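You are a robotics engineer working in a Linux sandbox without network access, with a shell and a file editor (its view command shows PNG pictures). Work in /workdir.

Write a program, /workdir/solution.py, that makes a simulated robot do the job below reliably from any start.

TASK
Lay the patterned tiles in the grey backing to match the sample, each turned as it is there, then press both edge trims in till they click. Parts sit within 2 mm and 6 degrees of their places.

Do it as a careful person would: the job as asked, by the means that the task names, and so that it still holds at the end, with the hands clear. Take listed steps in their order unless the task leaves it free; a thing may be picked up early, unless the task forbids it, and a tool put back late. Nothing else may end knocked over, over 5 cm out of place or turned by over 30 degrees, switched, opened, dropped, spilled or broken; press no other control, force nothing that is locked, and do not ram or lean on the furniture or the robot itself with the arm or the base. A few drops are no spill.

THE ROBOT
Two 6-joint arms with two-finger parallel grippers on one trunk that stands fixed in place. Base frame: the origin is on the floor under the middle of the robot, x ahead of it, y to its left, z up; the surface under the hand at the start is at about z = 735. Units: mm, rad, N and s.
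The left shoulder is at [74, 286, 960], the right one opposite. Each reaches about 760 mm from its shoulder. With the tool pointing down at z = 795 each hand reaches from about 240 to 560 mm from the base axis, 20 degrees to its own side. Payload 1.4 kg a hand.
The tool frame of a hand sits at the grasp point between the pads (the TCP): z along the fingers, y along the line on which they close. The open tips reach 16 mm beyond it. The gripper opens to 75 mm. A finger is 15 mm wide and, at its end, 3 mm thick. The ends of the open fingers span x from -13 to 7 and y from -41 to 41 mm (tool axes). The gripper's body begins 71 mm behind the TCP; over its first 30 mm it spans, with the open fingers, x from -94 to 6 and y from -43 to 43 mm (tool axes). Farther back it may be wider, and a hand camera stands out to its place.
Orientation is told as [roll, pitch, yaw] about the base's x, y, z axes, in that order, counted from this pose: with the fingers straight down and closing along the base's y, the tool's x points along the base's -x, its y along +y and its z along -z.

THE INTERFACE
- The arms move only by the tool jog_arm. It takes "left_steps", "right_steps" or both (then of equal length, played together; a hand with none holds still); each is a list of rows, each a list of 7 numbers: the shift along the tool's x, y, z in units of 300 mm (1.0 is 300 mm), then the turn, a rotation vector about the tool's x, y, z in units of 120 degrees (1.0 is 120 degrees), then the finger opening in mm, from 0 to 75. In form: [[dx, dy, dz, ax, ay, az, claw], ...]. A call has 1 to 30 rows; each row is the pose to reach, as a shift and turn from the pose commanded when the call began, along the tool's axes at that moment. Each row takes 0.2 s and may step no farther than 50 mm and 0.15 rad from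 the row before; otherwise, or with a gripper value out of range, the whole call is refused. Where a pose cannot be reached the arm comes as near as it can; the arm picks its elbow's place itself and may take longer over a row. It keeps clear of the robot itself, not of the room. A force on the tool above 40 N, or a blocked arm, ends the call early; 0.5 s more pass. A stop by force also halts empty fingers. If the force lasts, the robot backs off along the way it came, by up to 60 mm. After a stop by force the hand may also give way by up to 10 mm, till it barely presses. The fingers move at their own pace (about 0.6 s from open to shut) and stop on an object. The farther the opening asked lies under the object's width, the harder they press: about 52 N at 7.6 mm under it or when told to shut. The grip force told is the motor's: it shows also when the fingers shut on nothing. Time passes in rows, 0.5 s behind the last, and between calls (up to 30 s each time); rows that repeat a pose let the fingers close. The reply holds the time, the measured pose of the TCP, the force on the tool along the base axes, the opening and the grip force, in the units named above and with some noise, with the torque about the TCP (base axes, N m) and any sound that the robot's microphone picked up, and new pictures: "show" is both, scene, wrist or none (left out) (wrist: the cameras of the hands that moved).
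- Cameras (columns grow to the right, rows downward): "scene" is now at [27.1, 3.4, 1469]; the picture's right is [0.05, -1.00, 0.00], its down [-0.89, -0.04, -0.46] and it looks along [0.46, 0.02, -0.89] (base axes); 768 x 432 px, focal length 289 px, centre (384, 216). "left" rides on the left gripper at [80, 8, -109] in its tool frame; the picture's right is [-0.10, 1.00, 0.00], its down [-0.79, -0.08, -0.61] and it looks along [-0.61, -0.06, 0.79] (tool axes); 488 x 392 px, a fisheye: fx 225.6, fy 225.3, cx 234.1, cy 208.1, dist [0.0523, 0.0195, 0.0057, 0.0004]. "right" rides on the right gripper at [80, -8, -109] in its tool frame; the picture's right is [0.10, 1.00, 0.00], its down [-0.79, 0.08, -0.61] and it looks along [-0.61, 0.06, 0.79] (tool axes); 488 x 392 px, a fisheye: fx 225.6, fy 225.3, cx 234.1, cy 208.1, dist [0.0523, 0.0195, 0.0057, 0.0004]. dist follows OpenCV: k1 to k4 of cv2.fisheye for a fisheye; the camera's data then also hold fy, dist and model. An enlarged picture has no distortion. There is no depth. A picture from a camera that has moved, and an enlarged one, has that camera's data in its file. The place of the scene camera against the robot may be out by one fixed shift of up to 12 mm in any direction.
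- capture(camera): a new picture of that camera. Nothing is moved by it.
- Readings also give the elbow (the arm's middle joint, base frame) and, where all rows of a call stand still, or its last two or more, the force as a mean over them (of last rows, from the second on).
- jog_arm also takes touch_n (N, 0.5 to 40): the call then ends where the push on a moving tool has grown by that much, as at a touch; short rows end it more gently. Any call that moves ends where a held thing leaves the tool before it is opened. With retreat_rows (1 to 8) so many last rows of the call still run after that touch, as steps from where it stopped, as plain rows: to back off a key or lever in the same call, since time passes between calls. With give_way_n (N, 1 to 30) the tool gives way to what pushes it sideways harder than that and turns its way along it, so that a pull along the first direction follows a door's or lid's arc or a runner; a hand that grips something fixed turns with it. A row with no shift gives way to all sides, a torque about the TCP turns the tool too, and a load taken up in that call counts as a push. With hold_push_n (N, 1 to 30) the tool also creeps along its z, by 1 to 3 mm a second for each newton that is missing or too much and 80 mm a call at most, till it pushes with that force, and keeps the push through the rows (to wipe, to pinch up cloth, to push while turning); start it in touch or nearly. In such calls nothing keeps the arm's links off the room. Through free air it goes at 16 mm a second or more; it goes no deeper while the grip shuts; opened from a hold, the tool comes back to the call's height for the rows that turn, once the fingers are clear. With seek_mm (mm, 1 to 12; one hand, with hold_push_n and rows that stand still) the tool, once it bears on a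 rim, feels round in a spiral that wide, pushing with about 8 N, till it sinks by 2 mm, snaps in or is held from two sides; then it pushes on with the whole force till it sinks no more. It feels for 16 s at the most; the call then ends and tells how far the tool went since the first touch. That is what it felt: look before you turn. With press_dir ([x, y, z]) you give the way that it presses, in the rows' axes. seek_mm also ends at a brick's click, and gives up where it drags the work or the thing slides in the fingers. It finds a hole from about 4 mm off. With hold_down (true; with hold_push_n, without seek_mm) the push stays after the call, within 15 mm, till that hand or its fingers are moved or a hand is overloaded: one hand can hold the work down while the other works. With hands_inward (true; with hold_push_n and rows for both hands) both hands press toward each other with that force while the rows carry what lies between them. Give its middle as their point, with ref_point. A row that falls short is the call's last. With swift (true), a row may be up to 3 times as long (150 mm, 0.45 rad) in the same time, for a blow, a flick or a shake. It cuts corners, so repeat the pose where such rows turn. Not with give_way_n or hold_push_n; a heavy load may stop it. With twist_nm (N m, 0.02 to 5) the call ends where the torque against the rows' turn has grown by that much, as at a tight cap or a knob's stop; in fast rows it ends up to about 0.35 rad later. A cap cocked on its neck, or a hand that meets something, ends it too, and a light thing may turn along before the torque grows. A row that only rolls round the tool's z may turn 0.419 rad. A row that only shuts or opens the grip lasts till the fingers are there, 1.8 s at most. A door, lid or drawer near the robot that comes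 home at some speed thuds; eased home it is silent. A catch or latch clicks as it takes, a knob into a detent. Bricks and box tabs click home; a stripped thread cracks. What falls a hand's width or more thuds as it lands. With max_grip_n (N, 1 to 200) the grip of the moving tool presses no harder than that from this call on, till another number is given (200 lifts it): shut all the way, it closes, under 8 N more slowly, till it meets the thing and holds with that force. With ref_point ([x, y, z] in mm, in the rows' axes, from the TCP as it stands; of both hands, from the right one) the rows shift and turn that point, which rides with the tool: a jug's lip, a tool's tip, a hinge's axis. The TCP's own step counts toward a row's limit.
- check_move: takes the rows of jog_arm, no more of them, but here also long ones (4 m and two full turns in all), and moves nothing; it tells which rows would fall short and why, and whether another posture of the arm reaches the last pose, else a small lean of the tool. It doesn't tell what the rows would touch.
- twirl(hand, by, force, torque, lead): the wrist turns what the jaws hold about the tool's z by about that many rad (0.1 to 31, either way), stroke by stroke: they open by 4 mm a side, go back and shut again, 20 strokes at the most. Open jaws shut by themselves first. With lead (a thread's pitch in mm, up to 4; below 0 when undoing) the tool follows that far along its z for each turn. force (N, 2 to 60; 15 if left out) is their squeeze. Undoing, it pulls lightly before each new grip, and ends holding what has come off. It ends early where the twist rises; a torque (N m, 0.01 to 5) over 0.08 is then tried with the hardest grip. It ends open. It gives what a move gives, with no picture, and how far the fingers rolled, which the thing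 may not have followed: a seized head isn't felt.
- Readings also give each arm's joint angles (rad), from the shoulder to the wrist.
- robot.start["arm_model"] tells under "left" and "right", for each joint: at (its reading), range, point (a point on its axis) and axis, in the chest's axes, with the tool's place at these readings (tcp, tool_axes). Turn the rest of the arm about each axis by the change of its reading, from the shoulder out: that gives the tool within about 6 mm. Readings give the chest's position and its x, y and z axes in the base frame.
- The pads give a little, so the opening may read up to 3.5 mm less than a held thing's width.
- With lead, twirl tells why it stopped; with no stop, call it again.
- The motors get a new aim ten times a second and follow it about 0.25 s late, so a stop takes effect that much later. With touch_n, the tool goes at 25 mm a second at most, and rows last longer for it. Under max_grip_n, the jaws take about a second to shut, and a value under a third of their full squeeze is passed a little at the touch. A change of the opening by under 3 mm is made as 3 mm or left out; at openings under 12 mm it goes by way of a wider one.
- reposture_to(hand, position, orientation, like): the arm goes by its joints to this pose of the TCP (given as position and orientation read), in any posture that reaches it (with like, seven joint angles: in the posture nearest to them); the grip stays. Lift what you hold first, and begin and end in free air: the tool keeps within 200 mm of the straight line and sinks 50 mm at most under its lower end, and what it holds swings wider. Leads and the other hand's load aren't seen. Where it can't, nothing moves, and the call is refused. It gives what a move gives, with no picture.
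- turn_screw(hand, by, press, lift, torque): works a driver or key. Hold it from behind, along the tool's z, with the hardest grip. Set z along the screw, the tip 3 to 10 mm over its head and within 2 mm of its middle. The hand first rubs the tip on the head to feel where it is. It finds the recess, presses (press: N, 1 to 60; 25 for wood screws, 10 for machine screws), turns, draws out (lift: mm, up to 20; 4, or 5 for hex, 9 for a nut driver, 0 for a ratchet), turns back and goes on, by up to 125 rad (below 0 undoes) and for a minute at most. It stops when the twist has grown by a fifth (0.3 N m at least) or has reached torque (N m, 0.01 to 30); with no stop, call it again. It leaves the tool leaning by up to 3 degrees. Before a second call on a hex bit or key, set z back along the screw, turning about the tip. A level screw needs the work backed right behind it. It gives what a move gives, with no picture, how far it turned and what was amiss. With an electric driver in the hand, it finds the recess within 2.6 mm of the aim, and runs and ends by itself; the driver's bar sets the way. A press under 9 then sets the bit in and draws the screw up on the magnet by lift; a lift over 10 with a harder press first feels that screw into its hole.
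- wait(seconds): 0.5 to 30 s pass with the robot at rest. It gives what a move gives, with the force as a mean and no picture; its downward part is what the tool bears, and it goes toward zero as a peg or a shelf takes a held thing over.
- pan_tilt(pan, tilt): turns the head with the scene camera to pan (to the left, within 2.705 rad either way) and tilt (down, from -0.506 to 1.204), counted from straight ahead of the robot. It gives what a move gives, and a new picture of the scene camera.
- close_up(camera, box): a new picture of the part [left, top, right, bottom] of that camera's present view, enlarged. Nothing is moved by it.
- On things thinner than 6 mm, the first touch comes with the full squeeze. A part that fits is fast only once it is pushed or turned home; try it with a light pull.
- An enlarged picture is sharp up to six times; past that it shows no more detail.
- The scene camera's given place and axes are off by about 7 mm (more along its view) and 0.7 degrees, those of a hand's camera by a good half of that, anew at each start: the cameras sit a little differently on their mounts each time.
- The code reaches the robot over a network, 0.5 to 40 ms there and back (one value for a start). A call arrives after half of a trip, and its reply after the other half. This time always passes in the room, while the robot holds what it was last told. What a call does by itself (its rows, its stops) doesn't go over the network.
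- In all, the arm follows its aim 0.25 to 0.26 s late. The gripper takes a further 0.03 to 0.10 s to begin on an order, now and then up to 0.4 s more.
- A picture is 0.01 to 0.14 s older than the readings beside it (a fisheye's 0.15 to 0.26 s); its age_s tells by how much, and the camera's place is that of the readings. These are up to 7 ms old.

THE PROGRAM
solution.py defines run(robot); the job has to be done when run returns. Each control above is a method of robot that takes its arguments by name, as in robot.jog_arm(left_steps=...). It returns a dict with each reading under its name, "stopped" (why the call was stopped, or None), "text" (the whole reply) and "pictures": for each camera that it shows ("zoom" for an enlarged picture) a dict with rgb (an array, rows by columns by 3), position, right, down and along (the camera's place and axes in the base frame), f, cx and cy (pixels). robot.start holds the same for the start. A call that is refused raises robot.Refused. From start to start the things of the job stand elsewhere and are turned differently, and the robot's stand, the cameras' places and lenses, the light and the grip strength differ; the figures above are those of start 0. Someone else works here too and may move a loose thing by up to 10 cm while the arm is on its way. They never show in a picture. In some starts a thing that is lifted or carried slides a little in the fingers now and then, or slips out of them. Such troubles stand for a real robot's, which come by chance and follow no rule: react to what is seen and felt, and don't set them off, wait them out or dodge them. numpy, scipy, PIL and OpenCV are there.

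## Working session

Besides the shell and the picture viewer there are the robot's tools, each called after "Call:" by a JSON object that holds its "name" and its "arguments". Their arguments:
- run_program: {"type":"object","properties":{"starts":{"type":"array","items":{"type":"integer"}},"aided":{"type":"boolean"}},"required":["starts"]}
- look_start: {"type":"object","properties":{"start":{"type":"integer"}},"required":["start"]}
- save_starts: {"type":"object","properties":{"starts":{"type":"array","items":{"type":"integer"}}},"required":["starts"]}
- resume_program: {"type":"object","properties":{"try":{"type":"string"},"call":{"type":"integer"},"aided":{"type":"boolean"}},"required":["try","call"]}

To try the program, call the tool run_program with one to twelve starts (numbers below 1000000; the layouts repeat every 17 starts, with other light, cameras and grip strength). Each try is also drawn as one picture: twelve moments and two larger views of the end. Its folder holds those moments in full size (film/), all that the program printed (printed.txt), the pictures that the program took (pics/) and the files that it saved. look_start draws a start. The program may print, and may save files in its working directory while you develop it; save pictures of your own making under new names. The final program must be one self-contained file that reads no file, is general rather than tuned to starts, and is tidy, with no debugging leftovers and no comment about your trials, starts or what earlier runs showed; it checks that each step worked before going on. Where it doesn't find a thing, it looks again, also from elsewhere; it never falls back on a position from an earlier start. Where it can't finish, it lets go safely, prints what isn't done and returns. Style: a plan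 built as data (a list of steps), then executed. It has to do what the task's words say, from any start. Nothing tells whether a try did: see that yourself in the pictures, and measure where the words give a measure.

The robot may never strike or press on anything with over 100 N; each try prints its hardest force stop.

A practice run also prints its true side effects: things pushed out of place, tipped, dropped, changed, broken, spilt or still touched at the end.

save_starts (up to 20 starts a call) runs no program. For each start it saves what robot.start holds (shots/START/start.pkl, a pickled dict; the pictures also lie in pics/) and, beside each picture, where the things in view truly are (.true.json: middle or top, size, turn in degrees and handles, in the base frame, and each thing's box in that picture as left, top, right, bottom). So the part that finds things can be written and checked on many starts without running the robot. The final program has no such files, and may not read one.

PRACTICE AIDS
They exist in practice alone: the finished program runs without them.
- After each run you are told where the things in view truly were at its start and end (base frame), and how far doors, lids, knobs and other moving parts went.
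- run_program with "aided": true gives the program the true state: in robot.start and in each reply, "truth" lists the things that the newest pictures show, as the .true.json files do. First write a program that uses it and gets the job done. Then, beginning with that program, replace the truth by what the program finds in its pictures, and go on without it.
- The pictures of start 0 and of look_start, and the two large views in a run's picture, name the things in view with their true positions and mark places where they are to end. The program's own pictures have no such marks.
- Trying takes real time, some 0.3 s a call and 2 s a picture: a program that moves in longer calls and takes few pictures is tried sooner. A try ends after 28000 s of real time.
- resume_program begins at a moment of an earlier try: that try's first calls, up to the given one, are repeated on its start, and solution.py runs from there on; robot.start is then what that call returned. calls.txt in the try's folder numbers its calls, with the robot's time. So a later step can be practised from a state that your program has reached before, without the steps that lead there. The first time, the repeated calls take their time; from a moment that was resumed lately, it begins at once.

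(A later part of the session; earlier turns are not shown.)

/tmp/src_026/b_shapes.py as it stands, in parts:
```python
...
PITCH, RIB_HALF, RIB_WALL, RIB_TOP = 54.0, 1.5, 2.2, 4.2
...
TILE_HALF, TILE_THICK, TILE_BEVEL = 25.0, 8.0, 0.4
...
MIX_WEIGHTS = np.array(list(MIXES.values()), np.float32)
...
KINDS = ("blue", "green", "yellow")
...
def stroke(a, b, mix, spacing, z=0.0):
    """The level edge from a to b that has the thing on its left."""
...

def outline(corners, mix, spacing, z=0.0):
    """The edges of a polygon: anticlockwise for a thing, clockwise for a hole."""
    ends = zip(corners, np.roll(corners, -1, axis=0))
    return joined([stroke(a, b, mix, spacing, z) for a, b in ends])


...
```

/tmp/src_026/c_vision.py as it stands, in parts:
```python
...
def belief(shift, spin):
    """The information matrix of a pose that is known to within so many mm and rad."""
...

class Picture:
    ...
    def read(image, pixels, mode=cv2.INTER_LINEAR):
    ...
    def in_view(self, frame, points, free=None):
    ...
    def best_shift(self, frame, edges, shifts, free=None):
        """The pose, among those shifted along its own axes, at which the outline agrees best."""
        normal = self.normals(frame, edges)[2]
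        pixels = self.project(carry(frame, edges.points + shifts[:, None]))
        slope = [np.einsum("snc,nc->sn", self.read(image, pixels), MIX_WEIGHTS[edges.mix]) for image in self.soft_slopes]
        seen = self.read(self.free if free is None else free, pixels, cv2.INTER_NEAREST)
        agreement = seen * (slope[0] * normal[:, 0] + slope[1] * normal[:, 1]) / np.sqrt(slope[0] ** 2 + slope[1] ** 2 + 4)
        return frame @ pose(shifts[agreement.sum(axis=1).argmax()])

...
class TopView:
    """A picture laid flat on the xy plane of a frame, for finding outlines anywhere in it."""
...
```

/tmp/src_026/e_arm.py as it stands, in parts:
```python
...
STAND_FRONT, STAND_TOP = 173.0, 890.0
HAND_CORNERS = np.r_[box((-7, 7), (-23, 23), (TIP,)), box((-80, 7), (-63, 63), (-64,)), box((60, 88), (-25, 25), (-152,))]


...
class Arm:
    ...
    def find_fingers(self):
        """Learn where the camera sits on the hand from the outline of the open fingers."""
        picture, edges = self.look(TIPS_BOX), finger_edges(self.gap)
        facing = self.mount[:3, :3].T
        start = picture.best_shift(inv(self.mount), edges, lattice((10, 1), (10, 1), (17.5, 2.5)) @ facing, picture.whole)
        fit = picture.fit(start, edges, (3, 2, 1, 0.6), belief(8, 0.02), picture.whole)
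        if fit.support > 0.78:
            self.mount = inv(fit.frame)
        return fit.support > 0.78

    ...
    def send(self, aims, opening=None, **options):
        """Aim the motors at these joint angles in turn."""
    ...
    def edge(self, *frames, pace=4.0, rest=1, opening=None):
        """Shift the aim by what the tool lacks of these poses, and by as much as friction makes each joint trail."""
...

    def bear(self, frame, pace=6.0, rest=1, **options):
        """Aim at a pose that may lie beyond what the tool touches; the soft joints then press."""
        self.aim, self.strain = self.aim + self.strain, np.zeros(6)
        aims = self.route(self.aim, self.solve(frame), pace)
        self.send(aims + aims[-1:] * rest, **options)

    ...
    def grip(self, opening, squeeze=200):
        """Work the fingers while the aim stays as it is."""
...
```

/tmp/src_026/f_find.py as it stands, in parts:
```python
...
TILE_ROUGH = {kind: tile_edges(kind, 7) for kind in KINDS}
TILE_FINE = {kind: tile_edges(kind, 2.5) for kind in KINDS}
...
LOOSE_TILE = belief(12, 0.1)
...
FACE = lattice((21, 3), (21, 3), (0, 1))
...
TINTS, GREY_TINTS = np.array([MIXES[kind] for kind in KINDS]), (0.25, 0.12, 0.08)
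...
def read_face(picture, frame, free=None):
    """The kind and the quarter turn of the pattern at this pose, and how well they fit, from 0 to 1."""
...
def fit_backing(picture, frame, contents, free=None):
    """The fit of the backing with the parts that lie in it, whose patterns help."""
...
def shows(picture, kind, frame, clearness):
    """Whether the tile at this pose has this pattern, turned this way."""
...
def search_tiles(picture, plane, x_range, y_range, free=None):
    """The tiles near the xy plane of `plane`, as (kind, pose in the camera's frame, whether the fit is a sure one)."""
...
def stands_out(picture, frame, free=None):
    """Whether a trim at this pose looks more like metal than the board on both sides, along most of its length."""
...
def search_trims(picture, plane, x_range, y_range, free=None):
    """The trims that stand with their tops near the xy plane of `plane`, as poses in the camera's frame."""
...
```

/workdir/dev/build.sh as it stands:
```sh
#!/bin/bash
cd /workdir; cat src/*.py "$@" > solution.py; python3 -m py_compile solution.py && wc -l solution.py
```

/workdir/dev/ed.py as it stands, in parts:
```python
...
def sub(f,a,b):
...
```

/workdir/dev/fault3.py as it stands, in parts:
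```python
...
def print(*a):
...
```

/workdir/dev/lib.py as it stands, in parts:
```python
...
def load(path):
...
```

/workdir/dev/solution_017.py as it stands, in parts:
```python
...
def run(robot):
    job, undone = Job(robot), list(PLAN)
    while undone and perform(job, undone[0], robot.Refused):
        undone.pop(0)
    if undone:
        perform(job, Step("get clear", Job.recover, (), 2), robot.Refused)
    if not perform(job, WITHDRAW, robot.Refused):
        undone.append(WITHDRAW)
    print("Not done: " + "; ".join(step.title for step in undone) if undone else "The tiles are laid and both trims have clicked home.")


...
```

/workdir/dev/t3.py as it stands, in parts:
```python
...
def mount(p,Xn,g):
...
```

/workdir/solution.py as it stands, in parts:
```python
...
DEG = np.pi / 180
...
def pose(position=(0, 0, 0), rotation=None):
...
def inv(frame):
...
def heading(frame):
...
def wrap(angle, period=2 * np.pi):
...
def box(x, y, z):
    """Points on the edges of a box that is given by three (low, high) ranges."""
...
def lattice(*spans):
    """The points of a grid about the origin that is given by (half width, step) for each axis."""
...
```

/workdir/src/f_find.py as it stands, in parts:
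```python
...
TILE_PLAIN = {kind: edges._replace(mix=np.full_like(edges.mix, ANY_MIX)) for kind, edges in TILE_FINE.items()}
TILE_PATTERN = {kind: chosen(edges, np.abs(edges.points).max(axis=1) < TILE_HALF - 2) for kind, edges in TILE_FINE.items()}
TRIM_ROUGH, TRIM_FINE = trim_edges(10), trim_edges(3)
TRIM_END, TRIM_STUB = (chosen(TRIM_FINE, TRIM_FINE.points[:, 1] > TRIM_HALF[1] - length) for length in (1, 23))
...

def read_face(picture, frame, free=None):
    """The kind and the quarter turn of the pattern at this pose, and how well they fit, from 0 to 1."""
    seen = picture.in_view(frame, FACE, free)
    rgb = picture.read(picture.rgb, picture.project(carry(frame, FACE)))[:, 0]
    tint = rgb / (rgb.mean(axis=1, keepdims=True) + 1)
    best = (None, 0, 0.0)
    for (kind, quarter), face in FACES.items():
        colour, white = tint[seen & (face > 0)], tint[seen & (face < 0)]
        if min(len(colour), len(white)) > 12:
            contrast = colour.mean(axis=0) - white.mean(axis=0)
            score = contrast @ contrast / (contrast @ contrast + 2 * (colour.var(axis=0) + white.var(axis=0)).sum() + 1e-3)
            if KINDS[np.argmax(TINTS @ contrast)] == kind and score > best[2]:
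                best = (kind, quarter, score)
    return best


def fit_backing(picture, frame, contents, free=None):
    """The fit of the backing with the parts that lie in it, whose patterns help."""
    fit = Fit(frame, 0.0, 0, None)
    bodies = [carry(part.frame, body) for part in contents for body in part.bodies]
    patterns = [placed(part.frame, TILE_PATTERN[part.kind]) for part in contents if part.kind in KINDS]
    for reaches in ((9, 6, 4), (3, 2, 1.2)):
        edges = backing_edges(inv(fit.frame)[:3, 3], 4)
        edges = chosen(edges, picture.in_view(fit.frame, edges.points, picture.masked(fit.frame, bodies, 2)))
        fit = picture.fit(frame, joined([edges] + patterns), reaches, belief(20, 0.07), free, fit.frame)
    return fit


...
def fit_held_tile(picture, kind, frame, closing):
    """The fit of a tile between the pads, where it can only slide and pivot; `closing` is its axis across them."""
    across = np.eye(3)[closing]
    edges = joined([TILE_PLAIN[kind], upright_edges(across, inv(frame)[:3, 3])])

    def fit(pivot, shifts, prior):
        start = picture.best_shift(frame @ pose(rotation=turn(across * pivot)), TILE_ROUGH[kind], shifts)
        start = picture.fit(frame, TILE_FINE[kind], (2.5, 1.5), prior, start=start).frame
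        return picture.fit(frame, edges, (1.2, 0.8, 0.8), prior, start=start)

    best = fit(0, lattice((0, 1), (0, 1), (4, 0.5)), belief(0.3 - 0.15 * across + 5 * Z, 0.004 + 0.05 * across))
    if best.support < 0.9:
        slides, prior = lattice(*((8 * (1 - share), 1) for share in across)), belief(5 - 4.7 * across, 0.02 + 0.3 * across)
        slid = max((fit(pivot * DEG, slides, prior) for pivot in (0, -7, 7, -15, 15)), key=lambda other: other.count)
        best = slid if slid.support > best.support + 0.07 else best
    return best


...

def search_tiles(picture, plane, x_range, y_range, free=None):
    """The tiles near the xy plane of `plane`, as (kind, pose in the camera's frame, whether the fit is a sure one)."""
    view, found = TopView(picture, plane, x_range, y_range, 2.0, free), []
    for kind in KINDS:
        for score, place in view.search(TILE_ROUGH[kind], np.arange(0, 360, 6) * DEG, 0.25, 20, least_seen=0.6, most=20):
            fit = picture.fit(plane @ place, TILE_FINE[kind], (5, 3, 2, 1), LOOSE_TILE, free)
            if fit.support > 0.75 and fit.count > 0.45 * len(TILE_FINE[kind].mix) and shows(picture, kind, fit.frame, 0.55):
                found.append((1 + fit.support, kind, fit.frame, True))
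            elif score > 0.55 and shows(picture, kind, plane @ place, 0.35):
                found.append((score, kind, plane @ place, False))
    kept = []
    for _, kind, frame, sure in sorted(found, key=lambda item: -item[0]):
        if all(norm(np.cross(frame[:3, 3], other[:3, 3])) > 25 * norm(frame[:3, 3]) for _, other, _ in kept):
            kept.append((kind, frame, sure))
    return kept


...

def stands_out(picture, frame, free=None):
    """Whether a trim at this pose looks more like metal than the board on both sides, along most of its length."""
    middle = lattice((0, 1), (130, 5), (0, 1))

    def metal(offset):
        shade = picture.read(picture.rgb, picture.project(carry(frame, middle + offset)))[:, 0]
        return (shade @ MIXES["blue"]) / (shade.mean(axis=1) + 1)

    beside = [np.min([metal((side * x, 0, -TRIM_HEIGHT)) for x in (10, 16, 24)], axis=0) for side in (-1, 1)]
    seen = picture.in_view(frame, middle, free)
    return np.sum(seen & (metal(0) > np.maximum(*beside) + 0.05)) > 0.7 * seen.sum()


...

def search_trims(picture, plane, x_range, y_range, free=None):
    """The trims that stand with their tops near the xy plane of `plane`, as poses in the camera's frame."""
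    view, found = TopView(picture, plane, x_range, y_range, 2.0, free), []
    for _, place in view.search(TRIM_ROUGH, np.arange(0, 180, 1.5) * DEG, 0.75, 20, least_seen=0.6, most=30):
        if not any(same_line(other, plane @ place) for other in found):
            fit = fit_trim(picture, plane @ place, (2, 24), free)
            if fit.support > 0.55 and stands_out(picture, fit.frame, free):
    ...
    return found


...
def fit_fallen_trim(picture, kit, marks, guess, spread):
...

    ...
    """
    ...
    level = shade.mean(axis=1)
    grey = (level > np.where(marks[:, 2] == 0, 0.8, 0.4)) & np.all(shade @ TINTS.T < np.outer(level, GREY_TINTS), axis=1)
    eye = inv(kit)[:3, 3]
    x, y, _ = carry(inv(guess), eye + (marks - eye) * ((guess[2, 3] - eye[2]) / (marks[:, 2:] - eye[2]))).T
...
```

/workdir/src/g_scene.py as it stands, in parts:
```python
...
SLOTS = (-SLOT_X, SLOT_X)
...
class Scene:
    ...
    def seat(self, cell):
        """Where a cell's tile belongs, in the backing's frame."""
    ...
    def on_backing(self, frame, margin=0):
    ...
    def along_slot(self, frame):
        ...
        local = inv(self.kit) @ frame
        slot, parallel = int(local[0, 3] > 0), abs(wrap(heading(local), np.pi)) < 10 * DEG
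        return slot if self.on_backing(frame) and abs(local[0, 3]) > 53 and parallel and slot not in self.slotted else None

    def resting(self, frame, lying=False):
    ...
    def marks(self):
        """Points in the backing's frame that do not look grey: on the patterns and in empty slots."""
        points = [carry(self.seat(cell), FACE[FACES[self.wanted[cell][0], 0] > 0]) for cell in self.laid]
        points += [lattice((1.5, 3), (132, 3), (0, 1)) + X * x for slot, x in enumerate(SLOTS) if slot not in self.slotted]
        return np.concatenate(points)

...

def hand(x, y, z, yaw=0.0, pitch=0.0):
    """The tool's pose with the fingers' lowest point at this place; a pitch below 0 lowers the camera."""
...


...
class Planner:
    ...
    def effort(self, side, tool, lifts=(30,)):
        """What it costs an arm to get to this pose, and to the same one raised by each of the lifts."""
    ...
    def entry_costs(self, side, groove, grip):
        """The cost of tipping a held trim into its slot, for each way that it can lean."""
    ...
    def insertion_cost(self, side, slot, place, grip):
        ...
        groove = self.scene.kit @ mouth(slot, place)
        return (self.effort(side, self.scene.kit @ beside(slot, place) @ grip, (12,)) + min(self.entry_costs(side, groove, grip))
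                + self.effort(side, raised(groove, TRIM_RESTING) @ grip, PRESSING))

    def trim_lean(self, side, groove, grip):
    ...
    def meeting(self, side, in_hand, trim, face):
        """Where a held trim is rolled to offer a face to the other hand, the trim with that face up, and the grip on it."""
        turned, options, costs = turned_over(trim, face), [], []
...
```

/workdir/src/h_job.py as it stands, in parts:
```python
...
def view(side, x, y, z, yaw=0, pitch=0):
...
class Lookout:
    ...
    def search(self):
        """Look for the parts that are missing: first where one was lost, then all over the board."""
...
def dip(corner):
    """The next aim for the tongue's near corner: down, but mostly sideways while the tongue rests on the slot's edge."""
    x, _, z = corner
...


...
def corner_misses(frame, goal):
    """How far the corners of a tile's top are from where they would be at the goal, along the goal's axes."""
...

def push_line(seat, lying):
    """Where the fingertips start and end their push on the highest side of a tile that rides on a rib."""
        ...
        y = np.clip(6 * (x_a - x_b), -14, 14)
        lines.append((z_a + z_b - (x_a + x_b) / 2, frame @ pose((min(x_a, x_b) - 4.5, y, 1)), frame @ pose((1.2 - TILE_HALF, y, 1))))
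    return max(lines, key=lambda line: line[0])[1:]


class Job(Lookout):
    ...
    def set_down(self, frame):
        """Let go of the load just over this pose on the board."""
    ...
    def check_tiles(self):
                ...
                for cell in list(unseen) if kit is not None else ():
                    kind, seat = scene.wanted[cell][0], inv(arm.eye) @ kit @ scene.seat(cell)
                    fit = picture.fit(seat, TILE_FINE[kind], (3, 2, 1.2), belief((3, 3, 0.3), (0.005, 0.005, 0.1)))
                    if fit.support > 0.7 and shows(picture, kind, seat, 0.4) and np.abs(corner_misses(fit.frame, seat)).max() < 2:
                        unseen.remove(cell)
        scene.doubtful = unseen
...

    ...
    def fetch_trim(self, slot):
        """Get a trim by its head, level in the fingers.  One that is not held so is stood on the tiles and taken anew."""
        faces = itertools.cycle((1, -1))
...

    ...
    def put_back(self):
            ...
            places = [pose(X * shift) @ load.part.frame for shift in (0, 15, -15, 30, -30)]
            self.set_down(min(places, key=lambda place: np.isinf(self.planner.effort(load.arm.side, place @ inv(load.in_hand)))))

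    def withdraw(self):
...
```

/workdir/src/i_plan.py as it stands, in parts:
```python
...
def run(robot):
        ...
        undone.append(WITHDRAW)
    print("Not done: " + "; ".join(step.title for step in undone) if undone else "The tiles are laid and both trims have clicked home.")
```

```bash
cd /workdir; cat > /tmp/e16.py <<'E'
exec(open('dev/ed.py').read())
sub('b_shapes.py','def outline(corners, mix, spacing, z=0.0):','def outline(corners, mix, spacing):')
sub('b_shapes.py','stroke(a, b, mix, spacing, z) for a, b in ends','stroke(a, b, mix, spacing) for a, b in ends')
sub('c_vision.py','''        slope = [np.einsum("snc,nc->sn", self.read(image, pixels), MIX_WEIGHTS[edges.mix]) for image in self.soft_slopes]
''','''        weights = MIX_WEIGHTS[edges.mix]
        slope_x, slope_y = (np.einsum("snc,nc->sn", self.read(image, pixels), weights) for image in self.soft_slopes)
''')
sub('c_vision.py','''(slope[0] * normal[:, 0] + slope[1] * normal[:, 1]) / np.sqrt(slope[0] ** 2 + slope[1] ** 2 + 4)''',
 '''(slope_x * normal[:, 0] + slope_y * normal[:, 1]) / np.sqrt(slope_x ** 2 + slope_y ** 2 + 4)''')
sub('e_arm.py','''box((-80, 7), (-63, 63), (-64,)), box((60, 88)''','''box((-80, 7), (-63, 63), (-64,)),
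                     box((60, 88)''')
sub('e_arm.py','''        facing = self.mount[:3, :3].T
        start = picture.best_shift(inv(self.mount), edges, lattice((10, 1), (10, 1), (17.5, 2.5)) @ facing, picture.whole)
''','''        shifts = lattice((10, 1), (10, 1), (17.5, 2.5)) @ self.mount[:3, :3].T
        start = picture.best_shift(inv(self.mount), edges, shifts, picture.whole)
''')
sub('e_arm.py','def bear(self, frame, pace=6.0, rest=1, **options):','def bear(self, frame, pace=6.0):')
sub('e_arm.py','self.send(aims + aims[-1:] * rest, **options)','self.send(aims + aims[-1:])')
sub('f_find.py','''< TILE_HALF - 2) for kind, edges in TILE_FINE.items()}''','''< TILE_HALF - 2)
                for kind, edges in TILE_FINE.items()}''')
sub('f_find.py','def read_face(picture, frame, free=None):','def read_face(picture, frame):')
sub('f_find.py','seen = picture.in_view(frame, FACE, free)','seen = picture.in_view(frame, FACE)')
sub('f_find.py','''            score = contrast @ contrast / (contrast @ contrast + 2 * (colour.var(axis=0) + white.var(axis=0)).sum() + 1e-3)
''','''            scatter = (colour.var(axis=0) + white.var(axis=0)).sum()
            score = contrast @ contrast / (contrast @ contrast + 2 * scatter + 1e-3)
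''')
sub('f_find.py','''        slides, prior = lattice(*((8 * (1 - share), 1) for share in across)), belief(5 - 4.7 * across, 0.02 + 0.3 * across)
''','''        slides = lattice(*((8 * (1 - share), 1) for share in across))
        prior = belief(5 - 4.7 * across, 0.02 + 0.3 * across)
''')
sub('f_find.py','''    view, found = TopView(picture, plane, x_range, y_range, 2.0, free), []
    for kind in KINDS:
        for score, place in view.search(TILE_ROUGH[kind], np.arange(0, 360, 6) * DEG, 0.25, 20, least_seen=0.6, most=20):
            fit = picture.fit(plane @ place, TILE_FINE[kind], (5, 3, 2, 1), LOOSE_TILE, free)
            if fit.support > 0.75 and fit.count > 0.45 * len(TILE_FINE[kind].mix) and shows(picture, kind, fit.frame, 0.55):
''','''    view, yaws, found = TopView(picture, plane, x_range, y_range, 2.0, free), np.arange(0, 360, 6) * DEG, []
    for kind, edges in TILE_FINE.items():
        for score, place in view.search(TILE_ROUGH[kind], yaws, 0.25, 20, least_seen=0.6, most=20):
            fit = picture.fit(plane @ place, edges, (5, 3, 2, 1), LOOSE_TILE, free)
            if fit.support > 0.75 and fit.count > 0.45 * len(edges.mix) and shows(picture, kind, fit.frame, 0.55):
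''')
sub('f_find.py','''    grey = (level > np.where(marks[:, 2] == 0, 0.8, 0.4)) & np.all(shade @ TINTS.T < np.outer(level, GREY_TINTS), axis=1)
''','''    untinted = np.all(shade @ TINTS.T < np.outer(level, GREY_TINTS), axis=1)
    grey = untinted & (level > np.where(marks[:, 2] == 0, 0.8, 0.4))
''')
for a in ('def fit_backing(picture, frame, contents, free','def search_tiles(picture, plane, x_range, y_range, free','def stands_out(picture, frame, free','def search_trims(picture, plane, x_range, y_range, free'):
    sub('f_find.py',a+'=None)',a+')')
sub('g_scene.py','def hand(x, y, z, yaw=0.0, pitch=0.0):','def hand(x, y, z, yaw, pitch):')
sub('g_scene.py','''        slot, parallel = int(local[0, 3] > 0), abs(wrap(heading(local), np.pi)) < 10 * DEG
        return slot if self.on_backing(frame) and abs(local[0, 3]) > 53 and parallel and slot not in self.slotted else None''',
'''        slot, parallel = int(local[0, 3] > 0), abs(wrap(heading(local), np.pi)) < 10 * DEG
        past_tiles = self.on_backing(frame) and abs(local[0, 3]) > PITCH - 1
        return slot if past_tiles and parallel and slot not in self.slotted else None''')
sub('g_scene.py','''        points += [lattice((1.5, 3), (132, 3), (0, 1)) + X * x for slot, x in enumerate(SLOTS) if slot not in self.slotted]
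''','''        groove = lattice((1.5, 3), (132, 3), (0, 1))
        points += [groove + X * x for slot, x in enumerate(SLOTS) if slot not in self.slotted]
''')
sub('g_scene.py','''@ grip, (12,)) + min(self.entry_costs(side, groove, grip))
''','''@ grip, (12,))
                + min(self.entry_costs(side, groove, grip))
''')
sub('g_scene.py','Where a held trim is rolled to offer a face to the other hand, the trim with that face up, and the grip on it.',
 'Where a held trim is rolled to offer a face to the other hand, the trim with that face up, and its grip.')
sub('h_job.py',"The next aim for the tongue's near corner: down, but mostly sideways while the tongue rests on the slot's edge.",
 "The next aim for the tongue's near corner: down, or sideways while the tongue rests on the slot's edge.")
sub('h_job.py','''        lines.append((z_a + z_b - (x_a + x_b) / 2, frame @ pose((min(x_a, x_b) - 4.5, y, 1)), frame @ pose((1.2 - TILE_HALF, y, 1))))
''','''        start, end = (frame @ pose((x, y, 1)) for x in (min(x_a, x_b) - 4.5, 1.2 - TILE_HALF))
        lines.append((z_a + z_b - (x_a + x_b) / 2, start, end))
''')
sub('h_job.py','''                    kind, seat = scene.wanted[cell][0], inv(arm.eye) @ kit @ scene.seat(cell)
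                    fit = picture.fit(seat, TILE_FINE[kind], (3, 2, 1.2), belief((3, 3, 0.3), (0.005, 0.005, 0.1)))
                    if fit.support > 0.7 and shows(picture, kind, seat, 0.4) and np.abs(corner_misses(fit.frame, seat)).max() < 2:
''','''                    if seated(picture, scene.wanted[cell][0], inv(arm.eye) @ kit @ scene.seat(cell)):
''')
sub('h_job.py','''def push_line(seat, lying):''','''def seated(picture, kind, seat):
    """Whether the picture shows a tile of this kind at its seat, turned the right way."""
    fit = picture.fit(seat, TILE_FINE[kind], (3, 2, 1.2), belief((3, 3, 0.3), (0.005, 0.005, 0.1)))
    return fit.support > 0.7 and shows(picture, kind, seat, 0.4) and np.abs(corner_misses(fit.frame, seat)).max() < 2


def push_line(seat, lying):''')
sub('h_job.py','Get a trim by its head, level in the fingers.  One that is not held so is stood on the tiles and taken anew.',
 'Get a trim by its head, level in the fingers; one held otherwise is stood on the tiles and taken anew.')
sub('h_job.py','''            self.set_down(min(places, key=lambda place: np.isinf(self.planner.effort(load.arm.side, place @ inv(load.in_hand)))))
''','''            efforts = [self.planner.effort(load.arm.side, place @ inv(load.in_hand)) for place in places]
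            self.set_down(places[np.argmin(np.isinf(efforts))])
''')
sub('i_plan.py','''    print("Not done: " + "; ".join(step.title for step in undone) if undone else "The tiles are laid and both trims have clicked home.")''',
'''    if undone:
        print("Not done: " + "; ".join(step.title for step in undone))
    else:
        print("The tiles are laid and both trims have clicked home.")''')
E
python3 /tmp/e16.py; dev/build.sh; python3 /tmp/unused.py; grep -n "\.bear(" src/*.py; awk 'length>120 {print FILENAME":"FNR": "$0}' src/*.py; grep -n -i -E "#.*(start [0-9]|trial|run [0-9]|debug|todo)" solution.py; grep -n -E "open\(|pickle|truth" solution.py; grep -n -B3 -A1 "^# -----" solution.py | cut -c1-90 | head -60
```

```text
2056 solution.py
unused global run
unread attrs []
default never used view yaw
unused local tile_move ['row']
default never used shove most_lead
long 0 max 120
src/e_arm.py:212:        self.bear(self.tool, pace=10)
src/h_job.py:614:            arm.bear(raised(touch, -depth))
15-from scipy.sparse.csgraph import dijkstra
16-from scipy.spatial.transform import Rotation
17-
18:# ---------------------------------------------------------------- geometry
19-
--
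104-    return np.linalg.norm(vectors, axis=-1)
105-
106-
107:# ---------------------------------------------------------------- shapes
108-
--
274-def trim_pieces(half_width, height):
275-    return [box((-half_width, half_width), (y, y + 45), (-height, 0)) for y in range(-
276-
277:# ---------------------------------------------------------------- pictures
278-
--
445-        return found
446-
447-
448:# ---------------------------------------------------------------- kinematics
449-
--
512-        return min((angles - self.limits[:, 0]).min(), (self.limits[:, 1] - angles).mi
513-
514-
515:# ---------------------------------------------------------------- arms
516-
--
729-        self.send([self.aim] * 3, opening, max_grip_n=squeeze)
730-
731-
732:# ---------------------------------------------------------------- finding things
733-
--
962-    return guess @ flat(across, 0, 0, slant) @ pose(Y * along)
963-
964-
965:# ---------------------------------------------------------------- what is known of th
966-
--
1098-        return np.any((np.abs(local[:, 0] - 15) < 115) & (np.abs(local[:, 1]) < 170) 
1099-
1100-
1101:# ---------------------------------------------------------------- choosing grips
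1102-
--
1317-        return options[self.cheapest("hand over the trim", costs)]
1318-
1319-
1320:# ---------------------------------------------------------------- looking about
1321-
--
1567-            raise Trouble("not found: " + ", ".join(missing.elements()))
1568-
1569-
1570:# ---------------------------------------------------------------- the work
1571-
--
```

```bash
cd /workdir; sed -i '1i\\' src/c_vision.py; dev/build.sh; sed -n 274,279p solution.py | cut -c1-80; python3 -c "import solution; print(len(solution.PLAN))"; cp solution.py dev/solution_029.py
```

```text
2057 solution.py
def trim_pieces(half_width, height):
    return [box((-half_width, half_width), (y, y + 45), (-height, 0)) for y in r


# ---------------------------------------------------------------- pictures

22
```

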